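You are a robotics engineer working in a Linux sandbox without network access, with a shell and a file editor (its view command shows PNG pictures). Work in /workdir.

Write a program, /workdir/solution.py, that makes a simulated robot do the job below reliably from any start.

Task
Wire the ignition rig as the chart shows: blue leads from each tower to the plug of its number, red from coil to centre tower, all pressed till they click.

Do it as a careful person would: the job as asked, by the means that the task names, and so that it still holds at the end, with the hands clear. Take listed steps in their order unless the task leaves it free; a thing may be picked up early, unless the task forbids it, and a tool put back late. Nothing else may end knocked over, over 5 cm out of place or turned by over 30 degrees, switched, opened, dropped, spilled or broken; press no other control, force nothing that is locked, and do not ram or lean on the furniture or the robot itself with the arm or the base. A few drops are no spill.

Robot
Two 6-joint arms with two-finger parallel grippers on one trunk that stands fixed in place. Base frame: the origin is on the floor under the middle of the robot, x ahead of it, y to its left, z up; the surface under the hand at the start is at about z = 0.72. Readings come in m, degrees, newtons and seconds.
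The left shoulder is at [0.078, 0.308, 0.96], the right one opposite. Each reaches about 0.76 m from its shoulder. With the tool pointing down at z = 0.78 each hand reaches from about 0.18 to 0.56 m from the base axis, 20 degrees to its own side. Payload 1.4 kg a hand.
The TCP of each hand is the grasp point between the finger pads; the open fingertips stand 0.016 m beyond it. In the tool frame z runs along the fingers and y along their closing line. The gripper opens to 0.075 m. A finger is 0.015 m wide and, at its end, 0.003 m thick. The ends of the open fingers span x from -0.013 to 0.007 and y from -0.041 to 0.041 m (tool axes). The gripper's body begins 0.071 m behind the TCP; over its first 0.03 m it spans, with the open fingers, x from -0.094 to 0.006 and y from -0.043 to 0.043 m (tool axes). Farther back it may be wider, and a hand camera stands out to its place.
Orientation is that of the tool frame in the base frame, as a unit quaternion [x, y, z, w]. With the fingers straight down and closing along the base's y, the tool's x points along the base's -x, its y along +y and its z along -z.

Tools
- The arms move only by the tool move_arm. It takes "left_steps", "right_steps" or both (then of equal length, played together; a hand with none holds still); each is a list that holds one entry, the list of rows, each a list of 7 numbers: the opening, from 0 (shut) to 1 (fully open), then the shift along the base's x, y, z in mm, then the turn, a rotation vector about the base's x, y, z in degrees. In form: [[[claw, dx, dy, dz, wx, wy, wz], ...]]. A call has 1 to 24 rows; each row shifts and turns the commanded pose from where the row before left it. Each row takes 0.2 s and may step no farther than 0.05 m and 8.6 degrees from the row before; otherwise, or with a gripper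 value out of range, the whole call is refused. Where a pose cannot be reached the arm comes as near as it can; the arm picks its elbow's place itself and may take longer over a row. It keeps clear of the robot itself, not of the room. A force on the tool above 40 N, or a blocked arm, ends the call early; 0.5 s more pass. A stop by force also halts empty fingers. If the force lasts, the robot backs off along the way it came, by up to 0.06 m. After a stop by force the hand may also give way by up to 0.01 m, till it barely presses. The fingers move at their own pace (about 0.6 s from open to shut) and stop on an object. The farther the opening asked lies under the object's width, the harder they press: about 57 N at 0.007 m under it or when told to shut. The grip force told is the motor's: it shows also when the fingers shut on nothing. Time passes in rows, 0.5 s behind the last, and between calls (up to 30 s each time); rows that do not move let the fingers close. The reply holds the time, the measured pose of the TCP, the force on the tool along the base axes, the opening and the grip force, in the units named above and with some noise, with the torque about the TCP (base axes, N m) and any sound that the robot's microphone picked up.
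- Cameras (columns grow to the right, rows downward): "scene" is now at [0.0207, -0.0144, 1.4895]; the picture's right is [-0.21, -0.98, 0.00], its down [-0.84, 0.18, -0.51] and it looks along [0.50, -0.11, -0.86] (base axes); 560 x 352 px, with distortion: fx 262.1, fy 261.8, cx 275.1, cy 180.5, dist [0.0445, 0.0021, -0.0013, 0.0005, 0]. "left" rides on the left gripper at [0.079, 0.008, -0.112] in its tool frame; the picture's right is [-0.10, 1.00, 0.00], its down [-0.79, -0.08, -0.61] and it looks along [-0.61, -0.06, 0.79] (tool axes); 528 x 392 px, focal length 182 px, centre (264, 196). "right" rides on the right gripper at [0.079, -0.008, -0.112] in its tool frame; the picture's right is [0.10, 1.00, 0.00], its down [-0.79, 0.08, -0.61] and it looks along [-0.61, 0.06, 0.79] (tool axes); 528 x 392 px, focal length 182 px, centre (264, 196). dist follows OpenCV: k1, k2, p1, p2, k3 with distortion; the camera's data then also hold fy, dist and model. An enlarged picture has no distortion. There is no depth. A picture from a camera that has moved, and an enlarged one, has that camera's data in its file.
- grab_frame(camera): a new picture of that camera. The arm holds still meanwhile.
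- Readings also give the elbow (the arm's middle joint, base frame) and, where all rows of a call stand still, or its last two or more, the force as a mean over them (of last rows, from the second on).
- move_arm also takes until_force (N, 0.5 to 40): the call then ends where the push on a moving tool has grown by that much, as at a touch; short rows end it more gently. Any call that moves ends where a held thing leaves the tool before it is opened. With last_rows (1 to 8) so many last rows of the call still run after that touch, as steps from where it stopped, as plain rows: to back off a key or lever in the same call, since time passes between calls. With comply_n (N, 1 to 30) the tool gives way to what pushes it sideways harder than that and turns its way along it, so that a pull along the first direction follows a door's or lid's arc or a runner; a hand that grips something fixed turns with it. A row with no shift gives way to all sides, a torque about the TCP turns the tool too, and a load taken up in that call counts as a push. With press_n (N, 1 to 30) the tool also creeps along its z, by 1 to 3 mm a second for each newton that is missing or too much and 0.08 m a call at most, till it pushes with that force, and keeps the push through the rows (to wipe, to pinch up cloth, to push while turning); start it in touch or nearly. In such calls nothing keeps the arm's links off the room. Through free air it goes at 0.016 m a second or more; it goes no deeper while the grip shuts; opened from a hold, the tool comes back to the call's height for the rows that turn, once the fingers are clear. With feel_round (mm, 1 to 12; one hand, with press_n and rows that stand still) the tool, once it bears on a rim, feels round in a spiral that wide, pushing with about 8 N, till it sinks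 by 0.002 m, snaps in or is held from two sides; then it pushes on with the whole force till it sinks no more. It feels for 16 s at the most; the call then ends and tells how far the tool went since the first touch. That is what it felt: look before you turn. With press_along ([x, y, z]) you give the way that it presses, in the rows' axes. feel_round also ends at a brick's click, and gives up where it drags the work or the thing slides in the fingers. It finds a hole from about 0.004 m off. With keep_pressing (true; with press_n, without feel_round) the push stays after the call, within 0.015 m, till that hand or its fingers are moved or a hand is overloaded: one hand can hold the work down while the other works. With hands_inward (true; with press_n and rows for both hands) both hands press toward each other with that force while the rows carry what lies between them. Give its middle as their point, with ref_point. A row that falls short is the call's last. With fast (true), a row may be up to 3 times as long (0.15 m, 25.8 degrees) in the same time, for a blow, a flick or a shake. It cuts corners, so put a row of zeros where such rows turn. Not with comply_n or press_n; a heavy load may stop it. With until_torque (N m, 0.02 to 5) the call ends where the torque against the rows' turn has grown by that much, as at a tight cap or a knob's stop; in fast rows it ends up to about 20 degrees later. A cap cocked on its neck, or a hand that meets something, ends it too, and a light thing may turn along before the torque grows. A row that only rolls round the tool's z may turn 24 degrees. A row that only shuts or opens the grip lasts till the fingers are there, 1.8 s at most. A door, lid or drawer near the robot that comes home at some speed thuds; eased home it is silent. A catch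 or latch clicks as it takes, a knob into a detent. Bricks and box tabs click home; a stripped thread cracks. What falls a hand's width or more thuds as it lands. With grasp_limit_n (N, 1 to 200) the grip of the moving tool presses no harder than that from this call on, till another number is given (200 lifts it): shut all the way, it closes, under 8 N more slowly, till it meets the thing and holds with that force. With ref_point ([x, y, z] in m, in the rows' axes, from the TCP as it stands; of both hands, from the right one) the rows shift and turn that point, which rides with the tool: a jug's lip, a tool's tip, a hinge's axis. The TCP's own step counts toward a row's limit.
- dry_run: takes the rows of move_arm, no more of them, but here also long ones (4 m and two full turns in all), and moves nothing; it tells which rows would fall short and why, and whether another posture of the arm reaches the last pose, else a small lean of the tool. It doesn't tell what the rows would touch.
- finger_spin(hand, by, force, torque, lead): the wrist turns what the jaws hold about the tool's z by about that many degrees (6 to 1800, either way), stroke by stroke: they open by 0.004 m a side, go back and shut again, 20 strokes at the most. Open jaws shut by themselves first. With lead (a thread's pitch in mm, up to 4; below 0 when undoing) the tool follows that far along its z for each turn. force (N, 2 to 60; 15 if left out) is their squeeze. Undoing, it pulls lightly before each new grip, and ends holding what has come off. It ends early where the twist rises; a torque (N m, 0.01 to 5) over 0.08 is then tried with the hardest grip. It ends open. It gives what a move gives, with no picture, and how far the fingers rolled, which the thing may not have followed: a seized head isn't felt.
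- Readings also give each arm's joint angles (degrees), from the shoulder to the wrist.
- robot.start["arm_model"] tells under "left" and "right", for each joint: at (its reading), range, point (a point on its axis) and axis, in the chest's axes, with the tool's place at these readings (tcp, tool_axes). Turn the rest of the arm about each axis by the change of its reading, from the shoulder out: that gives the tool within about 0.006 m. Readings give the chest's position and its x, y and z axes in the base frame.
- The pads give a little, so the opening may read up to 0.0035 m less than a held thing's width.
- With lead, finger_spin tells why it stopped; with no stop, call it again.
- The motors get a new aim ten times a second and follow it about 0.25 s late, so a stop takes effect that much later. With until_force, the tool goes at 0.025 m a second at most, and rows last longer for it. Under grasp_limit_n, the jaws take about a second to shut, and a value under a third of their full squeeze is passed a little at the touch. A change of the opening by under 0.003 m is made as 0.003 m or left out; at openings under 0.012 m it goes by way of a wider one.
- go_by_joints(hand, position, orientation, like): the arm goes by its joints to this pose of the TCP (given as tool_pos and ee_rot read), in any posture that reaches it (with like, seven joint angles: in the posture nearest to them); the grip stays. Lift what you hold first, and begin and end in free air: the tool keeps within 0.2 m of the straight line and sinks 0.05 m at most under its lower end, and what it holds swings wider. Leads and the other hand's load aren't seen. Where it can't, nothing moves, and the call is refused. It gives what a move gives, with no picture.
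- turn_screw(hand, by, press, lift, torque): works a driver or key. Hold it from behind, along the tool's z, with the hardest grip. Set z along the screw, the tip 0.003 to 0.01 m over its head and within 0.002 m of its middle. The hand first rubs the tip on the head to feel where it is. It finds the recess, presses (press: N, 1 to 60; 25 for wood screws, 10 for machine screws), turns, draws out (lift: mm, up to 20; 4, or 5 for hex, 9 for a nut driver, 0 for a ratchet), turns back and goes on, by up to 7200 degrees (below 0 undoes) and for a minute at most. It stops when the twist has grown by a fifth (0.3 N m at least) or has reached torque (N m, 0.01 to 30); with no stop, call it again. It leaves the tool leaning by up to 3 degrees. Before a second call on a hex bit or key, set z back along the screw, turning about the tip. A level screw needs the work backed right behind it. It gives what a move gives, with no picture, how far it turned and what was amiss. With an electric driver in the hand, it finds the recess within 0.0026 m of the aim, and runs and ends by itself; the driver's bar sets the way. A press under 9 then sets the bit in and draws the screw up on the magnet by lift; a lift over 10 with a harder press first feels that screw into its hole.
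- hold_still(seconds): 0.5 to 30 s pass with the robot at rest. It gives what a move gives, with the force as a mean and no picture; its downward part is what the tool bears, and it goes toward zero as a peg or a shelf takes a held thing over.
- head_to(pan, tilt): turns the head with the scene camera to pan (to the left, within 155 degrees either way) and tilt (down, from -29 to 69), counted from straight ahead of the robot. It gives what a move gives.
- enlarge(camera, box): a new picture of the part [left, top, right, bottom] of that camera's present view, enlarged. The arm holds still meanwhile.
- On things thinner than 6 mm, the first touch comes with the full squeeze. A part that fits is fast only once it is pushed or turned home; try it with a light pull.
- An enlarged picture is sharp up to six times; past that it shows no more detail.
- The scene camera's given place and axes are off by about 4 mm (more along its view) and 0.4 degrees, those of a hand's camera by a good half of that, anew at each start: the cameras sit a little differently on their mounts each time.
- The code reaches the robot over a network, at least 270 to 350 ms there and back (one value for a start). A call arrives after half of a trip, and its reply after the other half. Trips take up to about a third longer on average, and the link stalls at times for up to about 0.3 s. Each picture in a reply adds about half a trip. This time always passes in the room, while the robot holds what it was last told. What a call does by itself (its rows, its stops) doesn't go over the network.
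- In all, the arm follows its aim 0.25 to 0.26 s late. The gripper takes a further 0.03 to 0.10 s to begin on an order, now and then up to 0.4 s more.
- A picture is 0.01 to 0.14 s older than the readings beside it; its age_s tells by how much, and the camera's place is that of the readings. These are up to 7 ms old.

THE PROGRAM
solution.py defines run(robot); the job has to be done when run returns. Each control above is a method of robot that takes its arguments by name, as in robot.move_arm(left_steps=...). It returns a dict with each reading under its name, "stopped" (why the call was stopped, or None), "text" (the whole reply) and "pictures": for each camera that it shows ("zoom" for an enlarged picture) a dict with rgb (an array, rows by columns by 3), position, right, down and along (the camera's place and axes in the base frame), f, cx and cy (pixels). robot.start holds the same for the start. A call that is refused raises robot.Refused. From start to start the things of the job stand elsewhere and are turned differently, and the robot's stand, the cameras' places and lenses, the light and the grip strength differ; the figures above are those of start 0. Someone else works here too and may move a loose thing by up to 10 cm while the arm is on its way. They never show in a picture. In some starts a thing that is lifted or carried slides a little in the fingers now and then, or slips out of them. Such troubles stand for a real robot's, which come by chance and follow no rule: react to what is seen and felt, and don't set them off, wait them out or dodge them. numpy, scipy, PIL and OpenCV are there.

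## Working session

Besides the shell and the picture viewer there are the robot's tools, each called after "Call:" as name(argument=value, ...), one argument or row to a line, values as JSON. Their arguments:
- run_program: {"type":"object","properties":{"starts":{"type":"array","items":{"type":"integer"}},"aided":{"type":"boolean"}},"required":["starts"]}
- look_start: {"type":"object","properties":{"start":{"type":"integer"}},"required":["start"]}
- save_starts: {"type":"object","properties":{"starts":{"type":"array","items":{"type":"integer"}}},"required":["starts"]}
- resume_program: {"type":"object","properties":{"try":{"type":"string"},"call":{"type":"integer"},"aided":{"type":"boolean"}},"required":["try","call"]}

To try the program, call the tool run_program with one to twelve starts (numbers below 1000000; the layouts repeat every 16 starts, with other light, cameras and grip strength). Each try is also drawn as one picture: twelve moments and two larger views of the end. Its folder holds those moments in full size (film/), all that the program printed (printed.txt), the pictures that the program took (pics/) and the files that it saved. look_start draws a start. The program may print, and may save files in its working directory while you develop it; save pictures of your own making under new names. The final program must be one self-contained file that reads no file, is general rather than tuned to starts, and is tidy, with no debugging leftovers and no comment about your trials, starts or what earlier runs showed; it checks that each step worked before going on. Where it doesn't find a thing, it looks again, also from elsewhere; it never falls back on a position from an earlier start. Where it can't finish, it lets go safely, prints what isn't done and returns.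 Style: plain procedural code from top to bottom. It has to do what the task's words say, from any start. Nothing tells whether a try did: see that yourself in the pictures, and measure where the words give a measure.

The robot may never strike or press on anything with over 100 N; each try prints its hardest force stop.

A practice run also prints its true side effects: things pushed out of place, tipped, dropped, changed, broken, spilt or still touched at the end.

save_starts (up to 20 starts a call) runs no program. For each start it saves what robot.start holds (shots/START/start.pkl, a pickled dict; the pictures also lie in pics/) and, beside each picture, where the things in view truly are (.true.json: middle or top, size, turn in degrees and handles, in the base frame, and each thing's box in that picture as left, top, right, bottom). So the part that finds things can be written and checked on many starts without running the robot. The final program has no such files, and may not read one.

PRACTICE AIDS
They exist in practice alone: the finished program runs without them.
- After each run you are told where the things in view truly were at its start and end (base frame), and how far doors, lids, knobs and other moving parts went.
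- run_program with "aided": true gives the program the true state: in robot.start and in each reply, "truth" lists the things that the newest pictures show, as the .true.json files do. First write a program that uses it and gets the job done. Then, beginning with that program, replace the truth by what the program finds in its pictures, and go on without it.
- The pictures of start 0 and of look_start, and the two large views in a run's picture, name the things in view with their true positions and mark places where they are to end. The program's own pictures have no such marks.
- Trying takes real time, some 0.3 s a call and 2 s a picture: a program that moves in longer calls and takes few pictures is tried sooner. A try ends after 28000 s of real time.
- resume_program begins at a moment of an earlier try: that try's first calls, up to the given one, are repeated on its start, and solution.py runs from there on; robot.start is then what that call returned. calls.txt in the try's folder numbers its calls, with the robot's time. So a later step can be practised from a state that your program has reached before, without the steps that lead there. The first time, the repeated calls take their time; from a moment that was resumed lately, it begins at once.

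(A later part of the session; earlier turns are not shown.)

```bash
cd /workdir && cat src/p7_plan.py src/p8_air.py
```

```text
# ---------------------------------------------------------------- planning how the boots go in
# A grip is the tool's pose in the frame of the boot whose tail it holds.

GRIP_POINT = np.array([-0.0165, 0.0, -0.0045])
RELEASE_OPENING = 0.02
STIFFNESS = np.array([300.0, 300.0, 300.0, 11.0, 10.0, 9.0])  # of the joints, N m per radian
HEADINGS = np.radians(np.arange(-180, 180, 10))
LEANS, TILTS = (a.ravel() for a in np.meshgrid(np.radians(np.r_[-160:-60:20, -60:61:10, 80:181:20]), np.radians([-15, 0, 10, 20, 30])))
REGRIP_COST = 6.0
GRIPS = (pose(turn(0, LEANS) @ turn(1, -TILTS), GRIP_POINT - np.outer(0.003 * np.abs(TILTS) + 0.0017 * np.abs(np.sin(LEANS)), [1, 0, 0]))
         @ pose(np.eye(3), [0.001, 0.0, -0.006]))


def seated(name, angle):
    """Pose of a boot that is home in a socket, with its tail heading that way."""
    return frame(-UP, -heading(np.asarray(angle, float)), socket_place(name) + BARREL_BASE * UP)


def yielding(hand, q, point):
    """How far the joints must be aimed beyond q for each newton that a point of the tool is to push along x, y and z."""
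    T = forward(hand, q[..., None, :] + 1e-4 * np.eye(7, 6))
    places = dot(T[..., :3, :3], point[..., None, None, :]) + T[..., :3, 3]
    return (places[..., :6, :] - places[..., 6:, :]) / 1e-4 / STIFFNESS[:, None]


def pressing_costs(hand, T, point, width):
    """How awkward it is for a hand to press down with a point of its tool at the poses T."""
    q, point = joints_for(hand, T), np.broadcast_to(point, T.shape[:-2] + (3,))
    room = np.minimum(joint_room(hand, q), joint_room(hand, joints_for(hand, shifted(T, 0.04 * UP))))
    room = np.minimum(np.minimum(room, joint_room(hand, q - 25 * yielding(hand, q, point)[..., 2]) + 0.05), np.nan_to_num(q[..., 2]) - 0.38)
    good, cost = room > 0.06, np.full(room.shape, 99.0)
    if good.any():
        gaps = room_gaps(hand, q[good], width)
        body, fingers = gaps[:, 2 * len(FINGER_BALLS):].min(1), gaps[:, :2 * len(FINGER_BALLS)].min(1)
        strut = unit(point[good] + TCP_FROM_WRIST + [0, 0, 0.04])
        cost[good] = (12 * np.maximum(0.3 - room[good], 0) ** 2 + 2.5 * (1 + dot(T[good][:, 2, :3], strut))
                      + 100 * np.maximum(0.025 - body, 0) + 250 * np.maximum(0.004 - fingers, 0)
                      + 99 * ((body < 0.006) | (fingers < -0.002))
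                      + 25 * np.maximum(0.008 - strand_gap(hand, q[good], width), 0))
    return cost


def seating_costs(hand, name, grips):
    """For each grip and heading of the tail, how awkward it is for the hand to put a boot into a socket."""
    boots = seated(name, HEADINGS)
    tail_gap = bench_distance(carry(boots, TAIL_END - np.outer([0, 0.012, 0.025], [1, 0, 0]))).min(1)
    slant = np.arccos(unit(PIN_TIP - (grips @ mount(hand))[:, :3, 3])[:, 2:])  # seen from straight above, the boot hides its pin
    return (pressing_costs(hand, boots @ grips[:, None], carry(inverse(grips), PIN_TIP)[:, None], RELEASE_OPENING)
            + 100 * np.maximum(0.014 - tail_gap, 0) + 99 * (tail_gap < 0.006)
            + 80 * np.maximum(0.6 - slant, 0) ** 2 + 15 * np.maximum(slant - 0.95, 0) ** 2)


def loop_shapes(names):
    """For each pair of tail headings, the curve that a lead's cable would roughly take, seen from above."""
    ways = heading(HEADINGS)[:, :2]
    a, b = (socket_place(name)[:2] - TAIL_END[0] * ways for name in names)
    t = np.linspace(0, 1, 25)[:, None]
    chord = (1 - t) ** 2 * (1 + 2 * t) * a[:, None, None] + t ** 2 * (3 - 2 * t) * b[:, None]
    bulge = t * (1 - t) ** 2 * ways[:, None, None] + t ** 2 * (1 - t) * ways[:, None]
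    size = np.full(chord.shape[:2] + (1, 1), 0.3)
    for _ in range(8):
        length = norm(np.diff(chord + size * bulge, axis=2)).sum(2)
        size = np.clip(size + 1.5 * (0.87 * CABLE_LENGTH - length)[..., None, None], 0.05, 1.2)
    return chord + size * bulge


def loop_costs(names):
    """For each pair of tail headings, how sharply the cable bends and how near it comes to free sockets."""
    curves = loop_shapes(names)
    steps = np.diff(curves, axis=2)
    bends = np.arccos(np.clip(dot(unit(steps[:, :, 1:]), unit(steps[:, :, :-1])), -1, 1))
    cost = 0.004 * np.minimum(bends ** 2 / np.maximum(norm(steps[:, :, 1:]), 0.008), 150).sum(2)
    for name in SOCKETS:
        if name not in S.plugged:
            part = {names[0]: slice(8, None), names[1]: slice(-8)}.get(name, slice(None))
            nearest = norm(curves[:, :, part] - socket_place(name)[:2]).min(2)
            cost = cost + (0.8 if name in ("coil", "centre tower") else 2.0) * np.exp(-(nearest / 0.028) ** 2)
    return cost


def make_plan(names, colour):
    """Costs of all the ways to put in one lead, for both ways to share its sockets out between the hands."""
    plan = SimpleNamespace(names=names, colour=colour, shares=[dict(zip(SIDE, pair)) for pair in (names, names[::-1])])
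    leftward = socket_place(names[1])[1] - socket_place(names[0])[1]
    loop = loop_costs(names)
    plan.loop = np.array([loop + 10 * max(leftward, 0), loop.T + 10 * max(-leftward, 0)])
    plan.seating = {hand: np.array([seating_costs(hand, share[hand], GRIPS) for share in plan.shares]) for hand in SIDE}
    plan.failed = {name: np.zeros(len(HEADINGS)) for name in names}
    return plan


def off_heading(angle):
    """How far each of the headings is from an angle."""
    return np.abs((HEADINGS - angle + np.pi) % (2 * np.pi) - np.pi)


def tail_heading(B):
    return np.arctan2(-B[1, 0], -B[0, 0])


def hand_costs(plan, hand):
    """For each share and heading of the tail, the cost of a hand's part: with the grip that it has, and with a new one."""
    costs = np.full((2, 2, len(HEADINGS)), 99.0)
    for k, share in enumerate(plan.shares):
        name = share[hand]
        if name in S.plugged:
            costs[0, k] *= (off_heading(tail_heading(S.plugged[name])) > 0.09) | (hand in S.held)
            continue
        if hand in S.held:
            costs[0, k] = plan.failed[name] + seating_costs(hand, name, inverse(S.held[hand])[None])[0]
        again = REGRIP_COST * (hand in S.held) * (3 if any(name in S.plugged for name in plan.names) else 1)
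        costs[1, k] = 0.5 * plan.failed[name] + plan.seating[hand][k].min(0) + again
    return costs


def heading_costs(plan):
    """Cost for each share and each pair of tail headings (left, right)."""
    return plan.loop + hand_costs(plan, "left").min(0)[:, :, None] + hand_costs(plan, "right").min(0)[:, None]


def best_seating(plan):
    """The cheapest way to go on: its cost, and for each hand the socket, the tail's heading and whether it must grip anew."""
    cost = heading_costs(plan)
    k, *ways = index = np.unravel_index(cost.argmin(), cost.shape)
    return SimpleNamespace(cost=cost.min(), index=index, sockets=plan.shares[k], angles=dict(zip(SIDE, HEADINGS[ways])),
                           anew=[hand for hand, way in zip(SIDE, ways) if hand in S.held and hand_costs(plan, hand)[:, k, way].argmin()])


def grip_costs(plan, hand):
    """For each of the grips that a free hand may take, how much more than the best one it costs to go on with."""
    others = heading_costs(plan).min(2 if hand == "left" else 1) - plan.seating[hand].min(1)
    cost = (plan.seating[hand] + others[:, None]).min((0, 2)).reshape(len(set(TILTS)), -1)
    cost = np.minimum(cost - cost.min(), REGRIP_COST)
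    cost = (0.5 * cost + 0.5 * ndimage.uniform_filter(cost, 3, mode="nearest")).ravel() + 2 * (TILTS - 0.2) ** 2
    return cost - cost.min()


# ---------------------------------------------------------------- taking the boots of a hanging lead

TAKE_OPENING = 0.04
STAND_OFF = 0.07
HANG = CABLE_LENGTH + 0.02


def hang_line(holder, q):
    """Top and bottom of the space in which a lead may hang from a hand."""
    top = forward(holder, q)[..., :3, 3]
    return top, top - HANG * UP


def hanging(holder):
    """The gaps that a lead hanging from a hand needs on a way."""
    def gaps(q):
        top, bottom = hang_line(holder, q[holder])
        return (np.minimum(bench_distance(bottom), trunk_distance(bottom)) - 0.04,
                sight_gap(top, bottom, *arm_balls(OTHER[holder], q[OTHER[holder]], FULL_OPENING)) - 0.09)
    return gaps


def off_table(points):
    """How much nearer to the table's edges or the chart the points are than a falling lead should be."""
    x, y, _ = np.moveaxis(to_rig(points), -1, 0)
    return np.maximum(np.abs(x - 0.04) - 0.07, 0) + np.maximum(np.abs(y - 0.05) - 0.23, 0)


def hoist(hand):
    """Draw a pinched lead up, as straight as the arm allows, until it hangs free."""
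    now, place = joints(hand), tool(hand)[:3, 3]
    q = now + S.random.normal(0, 0.4, (300, 6)) * [0, 0, 0, 1, 0.5, 0.5]
    tops = np.r_[place[:2], 1.08] + S.random.normal(0, 0.03, (300, 3)) * [1, 1, 0]
    q = reach_for(hand, q - [0, 0.4, 0.1, 0, 0, 0], tops)
    tops = forward(hand, q)[:, :3, 3]
    cost = (8 * norm(tops - np.r_[place[:2], 1.08]) + 4 * off_table(tops) + 0.3 * norm(q - now)
            + 20 * np.maximum(0.15 - np.minimum(joint_room(hand, q), q[:, 2] - 0.35), 0)
            + 50 * np.maximum(0.04 - room_gaps(hand, q, 0.0).min(-1), 0))
    return travel({hand: q[cost.argmin()]}, 0.07, lambda q: ())


def holding_cost(hand, T, q):
    """How poor a place and posture are for holding a lead up."""
    return 10 * off_table(T[:, :3, 3]) + 15 * np.maximum(0.2 - np.minimum(joint_room(hand, q), np.nan_to_num(q[:, 2]) - 0.35), 0)


def holding_poses(hand, count):
    """Random poses in which a hand holds a lead up between the arms and leaves room for the other hand."""
    s = SIDE[hand]
    yaw, pitch = s * S.random.uniform(-1.7, 0.2, count), S.random.uniform(0.0, 1.0, count)
    R = turn(2, yaw) @ turn(1, np.pi / 2 + pitch) @ turn(2, S.random.uniform(-2.0, 2.0, count))
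    T = pose(R, [0.43, 0.03 * s, 1.25 if hand in S.held else 1.21] + S.random.normal(size=(count, 3)) * [0.05, 0.06, 0.03])
    q = joints_for(hand, T)
    cost = holding_cost(hand, T, q) + 12 * np.maximum((1.27 if hand in S.held else 1.2) - T[:, 2, 3], 0)
    if hand in S.held:  # a cable that leaves the tail upward may fall across the gripper
        cost = cost + 4 * np.maximum(-(T @ S.held[hand])[:, 2, 0] - 0.2, 0) + 2 * np.maximum(0.25 - pitch, 0)
    else:
        cost = cost + 3 * np.maximum(np.abs(R[:, 2, 0]) - 0.15, 0) + 0.5 * np.abs(yaw + 1.1 * s) + np.abs(pitch - 0.35)
    return T[cost < 3], q[cost < 3], cost[cost < 3]


def present(hand, lower_side=None):
    """Hold a lead up, with the given direction of the tool pointing down as far as it can, or else in any new way."""
    T, q, cost = holding_poses(hand, 6000)
    if lower_side is None:
        cost = cost + 1.5 * np.cos(norm(rotvec(T[:, :3, :3] @ tool(hand)[:3, :3].T))) + 0.5 * S.random.normal(size=6) @ q.T
    else:
        cost = cost + 2 * T[:, 2, :3] @ lower_side + 0.5 * np.abs(q[:, 4] - np.pi / 2)
    return len(q) and travel({hand: q[cost.argmin()]}, 0.12, hanging(hand))


def views_of_lead(holder, middle):
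    """Pictures of a hanging lead from the free hand's camera, at places far apart, and from the scene camera."""
    hand = OTHER[holder]
    S.claw[hand] = FULL_OPENING
    ends = middle + 0.13 * np.vstack([np.eye(3), -np.eye(3)])
    options = viewing_poses(hand, middle, 0.34, 0.44, (-0.3, 0.5), 14000)
    options = options[sight_gap(middle + 0.05 * UP, middle - 0.15 * UP, *arm_balls(hand, options, FULL_OPENING)) > 0.15]
    eyes = (forward(hand, options) @ mount(hand))[:, :3, 3]
    hidden = sight_gap(eyes, middle, *arm_balls(holder, joints(holder), 0.01)) < 0.03
    sides = unit(eyes - middle)
    visited, views = [unit(camera_now("scene")[:3, 3] - middle)], []
    for _ in range(6):
        if len(views) == 3 or not len(options):
            break
        novelty = np.min([norm(sides - side) for side in visited], 0).clip(max=0.8)
        k = (novelty - 0.1 * norm(options - joints(hand)) - 0.4 * hidden).argmax()
        visited.append(sides[k])
        if travel({hand: options[k]}, extra=hanging(holder)):
            views.append(look(hand, ends, 0.04))
    return views[::-1] + [look("scene", ends, 0.04)]


def scan_lead(holder, colour):
    """Look at the hanging lead. Gives its free boots, points all over it, and whether other leads hang on it."""
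    top = tool(holder)[:3, 3]
    held = tool(holder) @ S.held[holder] if holder in S.held else None
    views = views_of_lead(holder, top - 0.07 * UP if held is None else carry(held, [-0.06, 0, 0]) - 0.13 * UP)
    keep('air', views, holder, colour)
    if len(views) < 3:
        return [], top[None], False

    def around(points):
        return (norm(points[..., :2] - top[:2]) < 0.22) & (points[..., 2] < top[2] + 0.12) & (points[..., 2] > 0.9)

    def free(points):
        return around(points) & (True if held is None else norm(points - carry(held, PIN_MIDDLE)) > 0.025)

    boots = find_boots(views, colour, free)
    lines = [boot.line for boot in boots] + trace_cables(views, colour, around)
    other_colour = "red" if colour == "blue" else "blue"
    tangled = len(boots) > (2 if held is None else 1) or any(len(boot.line) > 16 for boot in find_boots(views, other_colour, free))
    if held is not None:
        tangled |= any(norm(boot.line - carry(held, TAIL_END)).min() > CABLE_LENGTH - STEP * len(boot.line) + 0.05 for boot in boots)
    say('scan', [(round(b.share, 2), 6 * len(b.line) - 6) for b in boots], 'tangled' * int(tangled))
    pins = [carry(boot.pose, np.outer([-0.3, 0.3, 1], PIN_TIP)) for boot in boots]
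    return [boot.pose for boot in boots], np.vstack([top] + lines + pins), tangled


def lead_gap(hand, q, points):
    """Gap between an arm with its fingers ready and points of a lead, for each of several cases."""
    centres, radii = arm_balls(hand, q, TAKE_OPENING)
    square = dot(centres, centres)[:, :, None] + dot(points, points)[:, None] - 2 * centres @ np.swapaxes(points, 1, 2)
    return (np.sqrt(np.maximum(square, 0)) - radii[:, None]).min((1, 2))


def hanging_twist(B):
    """The heading at which a cable would end up that leaves a boot's tail and bends straight down."""
    tail = -B[..., :3, 0]
    axis = np.cross(tail, -UP)
    pin = (rotation(unit(axis) * np.arccos(-tail[..., 2:].clip(-1, 1))) @ B[..., :3, 2:3])[..., 0]
    return np.arctan2(pin[..., 1], pin[..., 0])


def holder_moves(holder):
    """Ways to move the holding hand: joint angles, how the lead would move, the cost, and whether that is a guess."""
    T, count = tool(holder), 2500
    yaws = S.random.uniform(-2.2, 2.2, count)
    places = [0.43, 0.0, 1.27 if holder in S.held else 1.22] + S.random.normal(size=(count, 3)) * [0.06, 0.09, 0.045]
    level = pose(turn(2, yaws) @ T[:3, :3], places)
    q = joints_for(holder, level)
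    cost = holding_cost(holder, level, q) + 0.1 * np.abs(yaws)
    usable = np.flatnonzero(cost < 3)[:450]
    tilted, tilted_q, tilted_cost = (part[:250] for part in holding_poses(holder, count))
    moves = tilted @ inverse(T)
    if holder in S.held:
        twist = hanging_twist(tilted @ S.held[holder]) - hanging_twist(T @ S.held[holder])
        root = carry(S.held[holder], [-0.07, 0, 0])
        moves = pose(turn(2, twist), carry(tilted, root)) @ pose(np.eye(3), -carry(T, root))
    return (np.vstack([q[usable], tilted_q]), np.vstack([level[usable] @ inverse(T), moves]),
            np.r_[cost[usable], 0.5 * tilted_cost + 1.6 + 1.5 * (1 - moves[:, 2, 2])],
            np.arange(len(usable) + len(moves)) >= len(usable))


def snag_costs(takes, points):
    """For each pose of the tool, how much of a lead lies where the fingers pass as they come in and shut."""
    x, y, z = np.moveaxis(carry(inverse(takes), points), -1, 0)
    within = np.minimum(0.021 - z, np.minimum(0.011 - x, x + 0.012 + 0.65 * (0.016 - z)))
    aside = 7 * np.clip((np.abs(y) - 0.005) / 0.008, 0, 1)
    threaded = 12 * np.clip(-(z + 0.004) / 0.008, 0, 1) * np.clip((x + 0.022) / 0.02, 0, 1)
    return (np.clip(within / 0.006, 0, 1) * np.maximum(aside, threaded) * (np.abs(y) < TAKE_OPENING / 2 + 0.015)).max(1)


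def choose_take(holder, boots, points, grip_cost):
    """The cheapest way for the free hand to get one of the boots, with a move of the holding hand."""
    hand = OTHER[holder]
    q, moves, move_cost, guessed = holder_moves(holder)
    best = SimpleNamespace(cost=np.inf)
    for B in boots:
        first = grip_cost + snag_costs(B @ GRIPS, points)
        grips = np.argsort(first)[:70]
        takes = moves[:, None] @ B @ GRIPS[grips]
        near, far = joints_for(hand, takes), joints_for(hand, backed(takes, STAND_OFF))
        room = np.minimum(np.minimum(joint_room(hand, near), joint_room(hand, far) + 0.08), np.nan_to_num(near[..., 2]) - 0.4)
        behind = -carry(inverse(B @ GRIPS[grips]), points.mean(0))[:, 2]
        cost = (move_cost[:, None] + first[grips]
                + 30 * np.maximum(0.3 - room, 0) ** 2 + 99 * (room < 0.1)
                + 25 * np.maximum((0.97 if holder in S.held else 1.11) - takes[..., 2, 3], 0) + 10 * off_table(takes[..., :3, 3])
                + 20 * np.maximum(behind - 0.02, 0) * (holder not in S.held))
        order = np.argsort(cost + S.random.uniform(0, 1.5, cost.shape), None)[:700]
        m, g = np.unravel_index(order[cost.ravel()[order] < 50], cost.shape)
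        if not len(m):
            continue
        cost, others = cost[m, g], carry(moves[m], points[norm(points - carry(B, GRIP_POINT)) > 0.035])
        for postures in (near[m, g], far[m, g]):
            gap = np.minimum(arms_gap(hand, postures, TAKE_OPENING, q[m], 0.01), room_gaps(hand, postures, TAKE_OPENING).min(1))
            cost = cost + 60 * np.maximum(0.04 - gap, 0) + 99 * (gap < 0.018) + 100 * np.maximum(0.018 - lead_gap(hand, postures, others), 0)
        k = cost.argmin()
        if cost[k] < best.cost:
            best = SimpleNamespace(cost=cost[k], boot=B, index=grips[g[k]], guessed=guessed[m[k]],
                                   goals={holder: q[m[k]], hand: far[m[k], g[k]]})
    return best


def refit_boot(views, colour, start, spread, trust):
    """Fit a boot from a start and, if little of its outline is found, from starts rolled about its pin and its tail."""
    found, shares, _ = fit_boot(views, colour, start, spread, trust)
    if shares[0] < 0.7:
        for twist in ([0, 0, 0.6], [0, 0, -0.6], [0.35, 0, 0], [-0.35, 0, 0]):
            other, other_shares, _ = fit_boot(views, colour, found @ pose(rotation(twist), np.zeros(3)), spread, trust)
            if other_shares.sum() > shares.sum() + 0.08:
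                found, shares = other, other_shares
    return found, shares


def follow_boot(hand, colour, B, doubt):
    """Look at a hanging boot that should be near the pose B until it is found at rest. Gives its pose or None."""
    still = False
    for _ in range(5):
        views = boot_views(hand, B, 0.012 + 2 * doubt)
        spread = np.r_[[doubt] * 3, [0.06 + 10 * doubt] * 3]
        tries = S.random.normal(size=(4000, 6)) * spread
        start = likely_boots(views, colour, B @ pose(rotation(tries[:, 3:]), tries[:, :3]), 1)[0] if doubt > 0.004 else B
        found, shares = refit_boot(views, colour, start, np.minimum(spread, [0.003] * 3 + [0.15] * 3), 1.5 * spread)
        keep('hand', views, found); d = inverse(B) @ found
        say('   follow', shares.round(2), (d[:3, 3] * 1000).round(1), np.degrees(rotvec(d[:3, :3])).round())
        if shares.max() > 0.4 and shares[0] > 0.2:
            moved = norm(carry(found, GRIP_POINT) - carry(B, GRIP_POINT))
            if moved < 0.002 or (still and moved < 0.004):
                return found
            B, doubt, still = found, np.clip(moved / 2, 0.003, 0.008), True
        else:
            doubt = min(1.5 * doubt, 0.015)
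    return None


def holds_boot(hand):
    return 0.0072 < opening(hand) < 0.0135


def measure_grip(hand, colour, doubt):
    """Find anew how the boot sits in the fingers. Gives whether the pictures showed it there."""
    views = boot_views(hand, tool(hand) @ S.held[hand], 0.012)
    spread = np.array([doubt, doubt, doubt, 0.2, 0.12, 0.08])
    found, shares, _ = fit_boot(views, colour, tool(hand) @ S.held[hand], spread, spread, GRIP_POINT)
    keep('hand', views, found); d = inverse(tool(hand) @ S.held[hand]) @ found
    say('   grip', hand, shares.round(2), ((carry(d, GRIP_POINT) - GRIP_POINT) * 1000).round(1), np.degrees(rotvec(d[:3, :3])).round())
    if shares[0] > 0.35:
        S.held[hand] = inverse(tool(hand)) @ found
    return shares[0] > 0.35


def let_go(hand, width, distance=0.05):
    """Open the fingers and draw them back."""
    S.held.pop(hand, None)
    set_grip(hand, width)
    T = tool(hand)
    for way in (backed(T, distance), shifted(backed(T, distance / 2), distance / 2 * UP), backed(T, distance / 2)):
        if joint_room(hand, joints_for(hand, way)) > 0:
            return not glide({hand: way}, 0.08)
    return False


def close_in(hand, colour, B, grip, doubt):
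    """Bring the fingers round a hanging boot's tail, looking again on the way, and shut them."""
    for distance in (0.03, 0.0):
        B = follow_boot(hand, colour, B, doubt)
        if B is None or glide({hand: backed(B @ grip, distance)}, 0.06):
            return False
        settle(hand, backed(B @ grip, distance), tolerance=0.002 if distance else 0.001)
        doubt = 0.003
    set_grip(hand, 0.0)
    S.held[hand] = inverse(tool(hand)) @ B
    say('closed', opening(hand))
    return holds_boot(hand) and measure_grip(hand, colour, 0.002)


def take_boot(holder, plan):
    """Get the free hand a boot of the lead that hangs from the holder. Gives what went wrong, or None."""
    hand = OTHER[holder]
    grip_cost, missed = grip_costs(plan, hand), 0.0
    for attempt in range(8):
        if not (holds_boot(holder) if holder in S.held else holds_cable(holder)):
            return "lost"
        boots, points, tangled = scan_lead(holder, plan.colour)
        if tangled:
            return "tangled"
        take = choose_take(holder, boots, points, grip_cost + missed)
        say('take cost %.1f' % take.cost, *([take.guessed, np.degrees([LEANS[take.index], TILTS[take.index]]).round()] if take.cost < 99 else []))
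        if take.cost > 7.5 + attempt:
            present(holder)
            continue
        if take.guessed:
            travel({holder: take.goals[holder]}, 0.12, hanging(holder))
            continue
        B, carried = inverse(tool(holder)) @ take.boot, carry(inverse(tool(holder)), points)
        S.claw[hand] = TAKE_OPENING
        if not travel(take.goals, 0.12, lambda q: [lead_gap(hand, q[hand], carry(forward(holder, q[holder]), carried)) - 0.04]):
            continue
        wait(1.5)
        if close_in(hand, plan.colour, tool(holder) @ B, GRIPS[take.index], 0.008):
            say('plan cost %.1f' % heading_costs(plan).min())
            if holder not in S.held:
                rest_of_lead = carry(inverse(tool(hand)) @ tool(holder), carried.mean(0))
                let_go(holder, TAKE_OPENING, STAND_OFF)
                present(hand, unit(unit(rest_of_lead) - S.held[hand][:3, 0]))
            return None
        missed = missed + 1.2 * np.exp(-((LEANS - LEANS[take.index]) / 0.35) ** 2)
        let_go(hand, TAKE_OPENING, STAND_OFF)
    return "no grip"


def lay_down(hand):
    """Lay the hanging lead out on the table beside the rig, and let go of it."""
    rest(OTHER[hand])
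    count, y = 4000, 0.245 if hand == "left" else -0.23
    way = S.random.choice([-1, 1])
    spots = [0.05 + 0.07 * way, y, TABLE_Z + 0.045] + S.random.normal(size=(count, 3)) * [0.03, 0.01, 0]
    T = frame(S.random.normal(0, 0.45, (count, 3)) - UP, S.random.normal(size=(count, 3)), carry(rig_pose(), spots))
    high = shifted(T, rig_pose()[:3, :3] @ [-0.13 * way, 0, 0.27])
    q, above = joints_for(hand, T), joints_for(hand, high)
    room = np.minimum(np.minimum(joint_room(hand, q), joint_room(hand, above)), np.nan_to_num(q[:, 2]) - 0.35)
    q, above = q[room > 0.05][:500], above[room > 0.05][:500]
    if len(q):
        gap = np.minimum(room_gaps(hand, q, TAKE_OPENING).min(1), strand_gap(hand, q, TAKE_OPENING))
        k = (0.3 * norm(above - joints(hand)) + 100 * np.maximum(0.025 - gap, 0)).argmin()
        travel({hand: above[k]}, 0.1, lambda q: ())
        travel({hand: q[k]}, 0.07, lambda q: ())
    let_go(hand, TAKE_OPENING, STAND_OFF)
    rest(hand)
```

```bash
cd /workdir && cat src/p4_see.py; cat lg.sh mk.sh
```

```text
# ---------------------------------------------------------------- seeing boots
# A boot's frame has its origin in the middle of the barrel, z along the pin and the tail toward -x.

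PIN_TIP = np.array([0.0, 0.0, 0.028])
PIN_MIDDLE = np.array([0.0, 0.0, 0.02])
TAIL_END = np.array([-0.023, 0.0, -0.0045])
BOOT_TOP = np.array([0.0, 0.0, -0.012])
BARREL_BASE = 0.012
PITCH = 0.00025  # of the grid on which a socket's top is searched
BODY, BRASS, CABLE = range(3)


def rings(axis, through, profile):
    """Points on circles about a line along a coordinate axis; the profile lists station and radius."""
    a = np.linspace(0, 2 * np.pi, 24, endpoint=False)
    points = [np.roll(np.c_[0 * a + station, r * np.cos(a), r * np.sin(a)], axis, 1) for station, r in profile]
    return np.vstack(points) + through


# Each part: its colour, its surface, and how many points mark its outline.
BOOT_PARTS = (
    (BODY, rings(2, 0, [(-0.012, 0.007), (-0.009, 0.0085), (0.0105, 0.0085), (0.012, 0.008)]), 40),
    (BODY, rings(0, TAIL_END * UP, [(0.0, 0.0062), (-0.008, 0.006), (-0.023, 0.0044)]), 28),
    (BRASS, rings(2, 0, [(0.012, 0.0028), (0.0265, 0.0028), (0.028, 0.0018)]), 36),
    (CABLE, rings(0, TAIL_END * UP, [(-0.023, 0.0029), (-0.029, 0.0029)]), 16))
OUTLINE_COLOUR = np.concatenate([[colour] * count for colour, _, count in BOOT_PARTS])


def spread_directions(count):
    k = np.arange(count) + 0.5
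    z = 1 - 2 * k / count
    return heading(2.399963 * k) * np.sqrt(1 - z * z)[:, None] + z[:, None] * UP


def colours(view):
    """How blue, how red, how brassy and how dark each pixel is."""
    if not hasattr(view, "colours"):
        r, g, b = np.moveaxis(np.log(cv2.GaussianBlur(view.rgb.astype(np.float32), (0, 0), 0.7) + 6), -1, 0)
        view.colours = {
            "blue": np.clip((b - r - 0.3) / 0.5, 0, 1) * np.clip((b - g - 0.12) / 0.12, 0, 1),
            "red": np.clip((r - g - 0.25) / 0.55, 0, 1) * np.clip((b - g + 0.2 * (r - g) + 0.04) / 0.08, 0, 1),
            "brass": np.clip((g - b - 0.2) / 0.35, 0, 1) * np.clip((0.55 * (g - b) - (r - g) + 0.04) / 0.08, 0, 1),
            "dark": np.clip((5.2 - np.maximum(np.maximum(r, g), b)) / 0.7, 0, 3)}
    return view.colours


def boot_outline(sight):
    """Points on a boot's outline as seen along sight, their outward normals, and which of them show."""
    across = frame(sight, np.roll(sight, 1) * [1, -2, 3] + 0.01, np.zeros(3))[:3, :2]
    canvas = np.full((160, 160), -1, np.int16)
    points, normals = [], []
    for k in sorted(range(4), key=lambda k: -[0, 0, sight[2], -sight[0]][k]):
        hull = cv2.convexHull((BOOT_PARTS[k][1] @ across * 2000 + 80).astype(np.float32))
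        cv2.fillConvexPoly(canvas, (hull * 16).astype(np.int32), BOOT_PARTS[k][0], shift=4)
    for _, surface, count in BOOT_PARTS:
        loop = surface[cv2.convexHull((surface @ across * 2000).astype(np.float32), returnPoints=False)[:, 0]]
        loop = np.vstack([loop, loop[:1]])
        gone = np.r_[0, np.cumsum(norm(np.diff(loop @ across, axis=0)))]
        at = (np.arange(count) + 0.5) / count * gone[-1]
        points.append(np.stack([np.interp(at, gone, c) for c in loop.T], -1))
        normals.append(unit(np.cross(np.diff(loop, axis=0)[np.searchsorted(gone, at) - 1], sight)))
    points, normals = np.vstack(points), np.vstack(normals)
    within, beyond = (canvas[tuple(np.rint((points + d * normals) @ across * 2000 + 80).astype(int).T[::-1])]
                      for d in (-0.0008, 0.0008))
    cut_end = (points[:, 0] < -0.0285)
    return points, normals, (within == OUTLINE_COLOUR) & (beyond != OUTLINE_COLOUR) & ~cut_end


SIGHTS = spread_directions(400)
OUTLINES = [np.array(part) for part in zip(*map(boot_outline, SIGHTS))]


def outline_match(view, colour, poses, outline, reach):
    """For each pose and outline point, how clearly the picture changes colour there (at most 1)."""
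    maps = colours(view)
    layers = np.dstack([maps["dark" if colour == "blue" else "red"], maps["brass"], maps[colour]])
    points, normals, shown = outline
    local = (inverse(view.T) @ poses).astype(np.float32)
    values = []
    for d in (-min(reach, 0.002), reach):
        p = (points + d * normals).astype(np.float32) @ np.swapaxes(local[:, :3, :3], 1, 2) + local[:, None, :3, 3]
        pixels = view.centre.astype(np.float32) + view.f * p[..., :2] / np.maximum(p[..., 2:], 0.01)
        values.append(sample(layers, pixels, np.nan)[:, np.arange(len(OUTLINE_COLOUR)), OUTLINE_COLOUR])
    return np.nan_to_num(np.clip(np.minimum(values[0] - values[1], 2 * values[0] - 0.4), -0.3, 1)) * shown


def likely_boots(views, colour, poses, count):
    """The few poses, all unlike each other, that fit the pictures best."""
    score = 0
    for view in views:
        nearest = (dot((unit(poses[:, :3, 3] - view.T[:3, 3]))[:, None], np.swapaxes(poses[:, :3, :3], 1, 2)) @ SIGHTS.T).argmax(1)
        score = score + outline_match(view, colour, poses, [part[nearest] for part in OUTLINES], 0.003).sum(1)
    found = []
    for _ in range(count):
        found.append(poses[score.argmax()])
        score[norm(carry(poses, TAIL_END) - carry(found[-1], TAIL_END)) < 0.018] = -np.inf
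    return found


def fit_boot(views, colour, start, spread, trust=None, pivot=np.zeros(3)):
    """Refine a boot's pose; the first view counts as exact and the others may be off a little.

    Spread is how far to search along and about the boot's own axes through the pivot, and trust how far it may stray.
    Gives the pose and, for each view, the share of the outline that was found and how far off the view is.
    """
    slack = np.repeat([0.0015 if view.camera == views[0].camera else 0.003 for view in views[1:]], 3)
    trust = np.r_[np.full(6, 9.0) if trust is None else trust, slack]
    mean, covariance = np.zeros(len(trust)), np.diag(np.r_[spread, slack] ** 2)
    for reach in np.geomspace(0.003, 0.0006, 14):
        tries = S.random.multivariate_normal(mean, covariance, 260, method="cholesky")
        tries[0] = mean
        poses = start @ pose(rotation(tries[:, 3:6]), tries[:, :3] + pivot) @ pose(np.eye(3), -pivot)
        score, shares = -0.7 * dot(tries / trust, tries / trust), []
        for k, view in enumerate(views):
            outline = boot_outline(unit(poses[0, :3, 3] - view.T[:3, 3]) @ poses[0, :3, :3])
            moved = shifted(poses, tries[:, 3 + 3 * k:6 + 3 * k] * (k > 0))
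            match = outline_match(view, colour, moved, outline, max(reach, 1.3 * depth(view, start[:3, 3]) / view.f)).sum(1)
            score = score + match
            shares.append(match[0] / outline[2].sum())
        best = tries[np.argsort(-score)[:26]]
        covariance = 0.35 * covariance + 0.65 * (best - mean).T @ (best - mean) / len(best)
        mean = best.mean(0)
    return start @ shifted(nudge(mean[:6]), pivot) @ pose(np.eye(3), -pivot), np.array(shares), np.r_[0, 0, 0, mean[6:]].reshape(-1, 3)


def brass_rays(view):
    """Lines of sight to the brassy spots of a picture that have the size of a pin."""
    _, _, stats, centres = cv2.connectedComponentsWithStats((colours(view)["brass"] > 0.4).astype(np.uint8))
    area = stats[1:, cv2.CC_STAT_AREA] / view.scale ** 2
    order = np.argsort(-area)
    return rays(view, centres[1:][order[(area[order] > 5e-6) & (area[order] < 3e-4)][:80]])


def colour_near(views, places, kind, reach):
    """The share of the pictures that show a colour near each place; a place outside a picture counts half."""
    total = 0.0
    for view in views:
        apart = cv2.distanceTransform((colours(view)[kind] < 0.5).astype(np.uint8), cv2.DIST_L2, 3)
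        got = sample(apart, project(view, places), np.nan) * depth(view, places) / view.f
        total = total + np.nan_to_num(np.exp(-(got / reach) ** 4), nan=0.5)
    return total / len(views)


def find_pins(views, colour, region):
    """Places in a region where the pictures agree on a brassy spot near a lead, the likeliest first."""
    eyes, sights = [view.T[:3, 3] for view in views], [brass_rays(view) for view in views]
    places = [np.zeros((0, 3))]
    for i, j in combinations(range(len(views)), 2):
        a, b, span = sights[i][:, None], sights[j], eyes[j] - eyes[i]
        c = dot(a, b)
        on_a = eyes[i] + a * ((dot(a, span) - c * dot(b, span)) / (1.000001 - c * c))[..., None]
        on_b = eyes[j] + b * dot(on_a - eyes[j], b)[..., None]
        places.append(((on_a + on_b) / 2)[(np.abs(c) < 0.96) & (norm(on_a - on_b) < 0.009)])
    places = np.vstack(places)
    places, pins = places[region(places)], []
    score = (colour_near(views, places, "brass", 0.009) + colour_near(views, places, colour, 0.055)
             + colour_near(views, places, "dark" if colour == "blue" else "red", 0.018))
    while len(places) and score.max() > 1.8:
        group = norm(places - places[score.argmax()]) < 0.012
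        pins.append(places[group].mean(0))
        places, score = places[~group], score[~group]
    return pins


def ring_templates(scale):
    """What the edges of a socket's hole, sleeve and top look like from above: by direction, and in all."""
    x, y = np.meshgrid(*[np.arange(-44, 45) * PITCH / scale] * 2)
    r, angle = np.hypot(x, y), np.arctan2(y, x)
    band = sum(weight * np.exp(-((r - radius) / 0.0004) ** 2) / radius for radius, weight in ((0.0039, 1.0), (0.0047, 0.6), (0.00905, 0.8)))
    return [(band * part / band.sum()).astype(np.float32) for part in (np.cos(2 * angle), np.sin(2 * angle), 1.0)]


RING_SCALES = np.linspace(0.944, 1.056, 9)
RINGS = [ring_templates(scale) for scale in RING_SCALES]


def peak(score, within):
    """Weights that average over the places whose score is near the best."""
    weight = np.maximum(score - score.max() + within, 0)
    return weight / weight.sum()


def find_hole(view, guess, reach, boots=()):
    """Where a socket's hole is, with the range taken from its size, and how clearly it shows (at most 0.8) past the boots."""
    steps = np.arange(-95, 96) * PITCH
    grid = guess + np.stack(np.broadcast_arrays(steps, steps[:, None], 0.0), -1)
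    free = 1 - cv2.erode((view.rgb.min(2) > 248).astype(np.uint8), np.ones((7, 7), np.uint8))
    for B in boots:
        for _, surface, _ in BOOT_PARTS:
            cv2.fillConvexPoly(free, cv2.convexHull(project(view, carry(B, surface)).astype(np.int32)), 0)
    pixels = project(view, grid)
    shown = cv2.erode(sample(free.astype(np.float32), pixels), np.ones((5, 5)))
    flat = cv2.GaussianBlur(sample(np.log(view.rgb.astype(np.float32) + 25), pixels), (0, 0), 0.8)
    gx, gy = (cv2.Sobel(flat, -1, *order, scale=0.125) for order in ((1, 0), (0, 1)))
    weight = shown / (dot(gx, gx) + dot(gy, gy) + 0.001)
    images = weight * (dot(gx, gx) - dot(gy, gy)), 2 * weight * dot(gx, gy), shown
    cosine, sine, seen = np.swapaxes([[cv2.filter2D(image, -1, part) for image, part in zip(images, ring)] for ring in RINGS], 0, 1)
    score = (cosine + sine) / (seen + 0.25) * (norm(grid - guess) < reach)
    weight, eye = peak(score, 0.04), view.T[:3, 3]
    return eye + (np.tensordot(weight.sum(0), grid, 2) - eye) / (weight.sum((1, 2)) @ RING_SCALES), score.max()


def centre_pin(view, colour, B):
    """The shift across the line of sight that lays a boot's pin on its picture, and the share of its outline that is found."""
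    sight = unit(carry(B, PIN_TIP) - view.T[:3, 3])
    steps = np.arange(-12, 13) * 0.0002
    shifts = np.stack(np.meshgrid(steps, steps), -1).reshape(-1, 2) @ frame(sight, B[:3, 0], sight)[:3, :2].T
    outline = boot_outline(sight @ B[:3, :3])
    weight = np.where(OUTLINE_COLOUR == BRASS, 1.0, 0.03) * outline[2]
    score = sum(outline_match(view, colour, shifted(B, shifts), outline, reach) for reach in (0.0004, 0.0009)) @ weight / (2 * weight.sum())
    return peak(score - 6000 * dot(shifts, shifts), 0.05) @ shifts, score.max()


def boot_views(hand, B, margin):
    """Close pictures of a boot from a hand's camera and from each other camera that sees it."""
    others = [camera for camera in ("scene", OTHER[hand]) if in_sight(camera, carry(B, PIN_TIP / 2))]
    return [look(camera, carry(B, np.array([PIN_TIP, TAIL_END, -PIN_TIP / 2])), margin) for camera in [hand] + others]
#!/bin/bash
D='   boot |checkpoint|   follow|   grip|heard|first touch'
grep -v -E "${3:-$D}" /workdir/runs/$1_start$2/log.txt | sed -E 's/ cpu[0-9]*\]/]/; s/ +/ /g; s/np.float64\(([^)]*)\)/\1/g; s/stopped in row [0-9]+ \([a-z]+ hand\)//; s/; the commanded pose.*//' | tr -d "'" | cut -c1-130
#!/bin/bash
cd /workdir; cat "$@" > solution.py
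```

```bash
cd /workdir && cat src/p6_pick.py; sed -n 1,80p runs/029_start0/log.txt
```

```text
# ---------------------------------------------------------------- picking a lead up by its cable

PICK_OPENING = 0.018
FINGERTIPS = np.array([[x, y * (PICK_OPENING / 2 + 0.001), 0.016] for x in (-0.007, 0.005) for y in (-1, 1)])


def backed(T, distance):
    """The tool's pose drawn back along its fingers."""
    return shifted(T, -np.asarray(distance)[..., None] * T[..., :3, 2])


def holds_cable(hand):
    return 0.0025 < opening(hand) < 0.0075


def pinch_poses(line):
    """Ways to pinch a cable, as tool poses, their places on the line and their costs."""
    k, sign, tilt, lean = (a.ravel() for a in np.meshgrid(
        np.arange(2, len(line) - 2), (1, -1), np.radians([-20, 0, 15, 30, 42]), np.radians([-36, -18, 0, 18, 36])))
    along = unit(line[k + 2] - line[k - 2])
    T = frame(-UP, sign[:, None] * along, line[k]) @ pose(turn(0, lean) @ turn(1, -tilt), np.zeros(3))
    T = T @ pose(np.eye(3), [0.001, 0, -0.007])
    sunk = np.maximum(-0.0035 - bench_distance(carry(T, FINGERTIPS)).min(-1), 0) / -T[:, 2, 2]
    from_end = STEP * np.minimum(k, len(line) - 1 - k)
    cost = 0.6 * tilt ** 2 + 2.2 * lean ** 2 + 3 * along[:, 2] ** 2 + 60 * sunk + 200 * np.maximum(0.11 - from_end, 0) ** 2
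    good = (sunk < 0.0085) & (np.abs(along[:, 2]) < 0.75)
    return backed(T, sunk)[good], k[good], cost[good]


def best_pinch(line, others, hands):
    """The cheapest way to pinch a cable without meeting the others: its cost, the hand and the pose."""
    T, k, cost = pinch_poses(line)
    ends = np.vstack([[l[e] + 0.02 * unit(l[e] - l[n]) for e, n in ((0, 2), (-1, -3))] for l in [line] + others])
    cost = cost + 60 * np.maximum(0.04 - norm(line[k, None] - ends).min(1), 0)
    points = np.vstack([line] + others)
    local = carry(inverse(T), points)
    near = box_distance(np.abs(local[..., 0] + 0.002) - 0.008, np.abs(local[..., 1]) - PICK_OPENING / 2 - 0.003, local[..., 2] - 0.016)
    near[:, :len(line)][np.abs(np.arange(len(line)) - k[:, None]) < 8] = 1
    cost = cost + 250 * np.maximum(0.012 - near.min(1), 0)
    cost = cost + 1.5 * sum(norm(line[k] - place) < 0.025 for place in S.missed)
    best = (np.inf, None, None)
    for hand in hands:
        q, above = joints_for(hand, T), joints_for(hand, backed(T, 0.055))
        room = np.minimum(np.minimum(joint_room(hand, q), joint_room(hand, above)), q[:, 2] - 0.4)
        index = np.flatnonzero(room > 0.05)
        total = cost[index] + 2 * np.maximum(0.25 - room[index], 0)
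        index, total = index[np.argsort(total)[:400]], np.sort(total)[:400]
        if len(index):
            gaps = room_gaps(hand, q[index], PICK_OPENING)
            body, fingers = gaps[:, 2 * len(FINGER_BALLS):].min(1), gaps[:, :2 * len(FINGER_BALLS)].min(1)
            total = total + 60 * np.maximum(0.025 - body, 0) + 99 * ((body < 0.008) | (fingers < -0.006))
            total = total + 40 * np.maximum(0.015 - strand_gap(hand, q[index], PICK_OPENING), 0)
            if total.min() < best[0]:
                best = (total.min(), hand, T[index[total.argmin()]])
    return best


def times_covered(line, others):
    """How many other cables lie across this one."""
    count = 0
    for other in others:
        apart = denser(other)[:, None] - line
        crossing = norm(apart[..., :2]) < 0.005
        count += crossing.any() and apart[crossing][:, 2].max() > 0.003
    return count


def on_rig(points):
    """From 0 to 1, how likely it is that plugged cables will come to lie over the points."""
    x, y, _ = np.moveaxis(to_rig(points), -1, 0)
    return np.clip(1 - box_distance(np.abs(x - 0.02) - 0.14, np.abs(y) - 0.14, -1.0) / 0.04, 0, 1)


def is_plugged(line):
    tails = [carry(B, TAIL_END) for B in S.plugged.values()]
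    if any(norm(line - tail).min() < 0.015 for tail in tails):
        return True
    return len(S.strands) > 0 and np.mean(cKDTree(S.strands).query(line)[0] < 0.006) > 0.5


def lift_by_cable(hand, T, lines, colour):
    """Pinch the cable at the tool's pose T, after a close look at where it lies now, and lift it."""
    S.claw[hand] = PICK_OPENING
    if not travel({hand: joints_for(hand, backed(T, 0.055))}):
        return False
    glide({hand: backed(T, 0.035)})
    settle(hand, backed(T, 0.035), tolerance=0.002)
    points = np.vstack(lines)
    points = points[norm(points - T[:3, 3]) < 0.04]
    view = look(hand, points, 0.02)
    steps = np.arange(-0.01, 0.0101, 0.001)
    shifts = (steps[:, None, None] * T[:3, 1] + steps[::2, None] * T[:3, 0]).reshape(-1, 3)
    score = cable_score([view], [ridge(view, colour)], points + shifts[:, None]).clip(-0.2).mean(1)
    k = (score - 2000 * dot(shifts, shifts)).argmax()
    if score[k] < 0.3:
        return False
    T = shifted(T, shifts[k] * [1, 1, 0])
    settle(hand, backed(T, 0.02), tolerance=0.0015)
    glide({hand: T}, 0.04)
    set_grip(hand, 0.0)
    if holds_cable(hand):
        glide({hand: shifted(T, 0.03 * UP)}, 0.04)
    if holds_cable(hand):
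        return True
    S.missed.append(T[:3, 3])
    set_grip(hand, PICK_OPENING)
    glide({hand: backed(T, 0.055)})
    return False


def pick_from(centre, half, colour):
    """Pick the lead that is easiest to get from a patch of the bench. Gives the hand that holds it, or None."""
    looker = min(SIDE, key=lambda hand: norm(centre[:2] - [0.06, 0.3 * SIDE[hand]]))
    views = survey(looker, centre, half)
    found = {kind: trace_cables(views, kind, on_bench) for kind in ("blue", "red")}
    options = []
    for line in found[colour]:
        if len(line) > (10 if colour == "blue" else 22) and not is_plugged(line):
            others = [other for other in found["blue"] + found["red"] if other is not line]
            cost, hand, T = best_pinch(line, others, SIDE)
            cost += 1.5 * times_covered(line, others) + 8 * max(0.27 - STEP * len(line), 0) - 2.5 * on_rig(line).max()
            options.append((cost, len(options), hand, T))
    keep('pick', views, found, options)
    say('options', [round(o[0], 1) for o in options])
    if not options or min(options)[0] > 50:
        return None
    _, _, hand, T = min(options)
    rest(OTHER[hand])
    return hand if lift_by_cable(hand, T, found[colour], colour) else None
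[147 326s cpu1] checkpoint 
[147 326s cpu1] waits {left: 0.2, right: 0.2}
[147 326s cpu1] seat left tower 1 {left: -20.0, right: -30.0} cost 0.7 [ 23. -31. -10.]
[147 326s cpu3]    way 270 0.004
[152 342s cpu3]    grip left [0.68 0.67] [ 0.4  0.8 -0.5] [ 1. -3. -4.]
[154 344s cpu3]    pin [ 1.8  2.7 23.1] 0.69 0.76
[156 347s cpu4]    pin [0.8 0.6 6.1] 0.68 0.71
[159 352s cpu4]    f2.5 flat [-3.5  1.6] z -2.6 read [-0.7  0.5 -5.1] 0.45 0.81 [-7.  8.  4.]
[161 357s cpu4]    f2.5 flat [-9.3  6.4] z -11.7 read [  2.1   0.4 -12.8] 0.47 -0.16 [ 7. -8.  5.]
[161 357s cpu4] RESULT left D True 12 q3 37
[167 363s cpu4]    grip left [0.65 0.7 ] [ 0.5  0.3 -0.8] [-1.  1. -1.]
[171 367s cpu4]    pin [-4.2  5.2 15.6] 0.69 0.72
[173 369s cpu4]    pin [ 4.5 -2.8 16.5] 0.7 0.75
[175 371s cpu4]    pin [-1.6  2.9  1.2] 0.55 0.75
[178 377s cpu4]    f2.5 flat [-5.  4.] z -6.5 read [ 1.3 -0.2 -7.6] 0.52 0.21 [ 9. -9.  3.]
[180 381s cpu4]    f2.5 flat [-8.6  6.7] z -11.1 read [  1.9   0.3 -12.7] 0.51 -0.17 [-2.  0.  2.]
[180 381s cpu4] RESULT left D True 14 q3 32
[185 386s cpu5]    grip left [0.65 0.67] [ 0.5  0.4 -0.7] [ 0.  0. -0.]
[189 390s cpu5]    pin [ 0.2  1.  25.9] 0.7 0.77
[191 393s cpu5]    pin [ 2.2 -0.4 13.1] 0.7 0.75
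[193 394s cpu5]    pin [-2.   3.7  1.7] 0.54 0.76
[195 396s cpu5]    pin [-0.3  1.5  2.2] 0.61 0.73
[198 402s cpu5]    f2.5 flat [0.3 7.3] z -1.9 read [ 1.   6.8 -5.2] 0.59 0.83 [ 7. -5.  4.]
[200 406s cpu5]    f2.5 flat [-3.7 12.7] z -5.0 read [ 1.2  8.5 -7.2] 0.12 0.82 [ 7. -6.  8.]
[200 406s cpu5] RESULT left D False 16 q3 37
[206 412s cpu5]    grip left [0.69 0.67] [ 0.  -0.3 -0.3] [-1. -0. -0.]
[208 415s cpu5]    pin [ 2.2  4.1 25.8] 0.7 0.77
[210 417s cpu6]    pin [-0.6  3.9  6.5] 0.64 0.71
[213 422s cpu6]    f2.5 flat [-5.3  4.1] z -6.8 read [ 2.7 -1.8 -8.3] 0.53 0.23 [ 5. -3.  7.]
[215 427s cpu6]    f2.5 flat [-7.7  6.1] z -10.4 read [  2.   -0.5 -12.2] 0.51 0.06 [ 5. -4.  9.]
[215 427s cpu6] RESULT left D True 12 q3 29
[221 434s cpu6]    grip left [0.68 0.69] [ 0.5  0.1 -0.6] [-0.  2.  2.]
[224 437s cpu6]    pin [-1.3  1.  21.8] 0.69 0.78
[226 439s cpu6]    pin [ 2.6 -1.8 12.7] 0.69 0.77
[228 441s cpu6]    pin [-2.   2.3  2.7] 0.59 0.74
[230 443s cpu6]    landed flat [ 2.5 -1.3] z 0.8 read [ 0.9 -0.7  0. ] 0.61 0.74 [ 2. -1.  2.]
[231 461s cpu6] {the left tool went since the first touch: [0.0004, 0.0004, -0.0045]}
[231 461s cpu6]     None head pan, tilt: [-13.3, 55.2]
[232 461s cpu6]    felt flat [-10.6   7.4] z -12.3 read [  0.3   0.7 -14.6] 0.42 -0.04 [-1.  2.  9.]
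[234 465s cpu7]    pushed flat [-15.9  19.8] z -17.2 read [ -1.9   1.1 -17.9] 0.17 -0.03 [ 0.  0. 20.]
[236 468s cpu7]    pushed flat [-15.9  19.2] z -18.8 read [ -2.3   1.  -18.7] 0.13 -0.01 [-4.  6. 20.]
[236 468s cpu7] RESULT left F True 32 q3 45
[243 477s cpu7]    grip left [0.7  0.48] [-0.2 -0.1  0.3] [-2.  2. -1.]
[246 480s cpu7]    pin [-0.2  3.6 21.5] 0.68 0.79
[248 482s cpu7]    pin [ 3.2 -0.6 14.1] 0.7 0.76
[250 484s cpu7]    pin [ 2.7 -0.2  9.3] 0.69 0.76
[252 486s cpu7]    landed flat [-1.4  1.5] z -1.7 read [-0.3  0.5 -3.1] 0.49 0.75 [ 0. -0.  3.]
[253 504s cpu7] {the left tool went since the first touch: [0.0002, -0.0005, -0.0058]}
[253 504s cpu7]     None head pan, tilt: [-13.3, 55.2]
[254 504s cpu7]    felt flat [-13.4   9.1] z -11.6 read [ -0.7  -3.1 -14.5] 0.28 -0.17 [-1.  4. 10.]
[256 508s cpu7]    pushed flat [-24.7  14.7] z -17.2 read [ -1.1  -1.3 -17.5] 0.12 -0.17 [ 3.  3. 18.]
[258 512s cpu7]    pushed flat [-24.8  14.9] z -18.2 read [ -0.7  -1.2 -18.5] 0.13 -0.2 [-3. 10. 20.]
[258 512s cpu7] RESULT left F True 32 q3 55
[262 519s cpu7] STOP : the force on the tool passed its limit at 40 N (the readings are fro
[264 522s cpu7] STOP : the force on the tool passed its limit at 40 N (the readings are fro
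[268 525s cpu8]    grip left [0.3  0.32] [-0.   0.  -0.9] [ 5. -0.  2.]
[269 527s cpu8] STOP : the force on the tool passed its limit at 43 N (the readings are fro
[269 527s cpu8] seat failed
[269 527s cpu8] checkpoint 
[269 527s cpu8] waits {left: 0.5, right: 0.2}
[269 527s cpu8] seat left tower 1 {left: 10.0, right: -40.0} cost 4.2 [ 27. -32.  -6.]
[270 529s cpu8] STOP : the force on the tool passed its limit at 40 N (the readings are fro
[270 529s cpu8] seat failed
[270 529s cpu8] checkpoint 
[270 529s cpu8] waits {left: 0.2, right: 0.2}
[270 529s cpu8] seat right plug 1 {left: 40.0, right: 50.0} cost 7.3 [ -7. -20.   2.]
[271 532s cpu8] STOP : the force on the tool passed its limit at 40 N (the readings are fro
[271 532s cpu8] seat failed
[271 532s cpu8] checkpoint 
[271 532s cpu9] waits {left: 0.2, right: 0.2}
[271 532s cpu9] seat left tower 1 {left: 40.0, right: 20.0} cost 10.5 [ 27. -32.  -6.]
[275 534s cpu9]    grip left [0.63 0.15 0.56] [ 0.1 -0.2  0.2] [ 6. -3.  1.]
[275 534s cpu9] checkpoint 
[275 534s cpu9] regrip [left]
[277 539s cpu9] checkpoint 
[288 570s cpu9]    boot 0.17 0
[288 570s cpu10]    boot 0.12 0
[288 570s cpu10]    boot 0.02 0
[288 570s cpu11]    boot -0.01 0
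[288 570s cpu11]    boot 0.09 0
```

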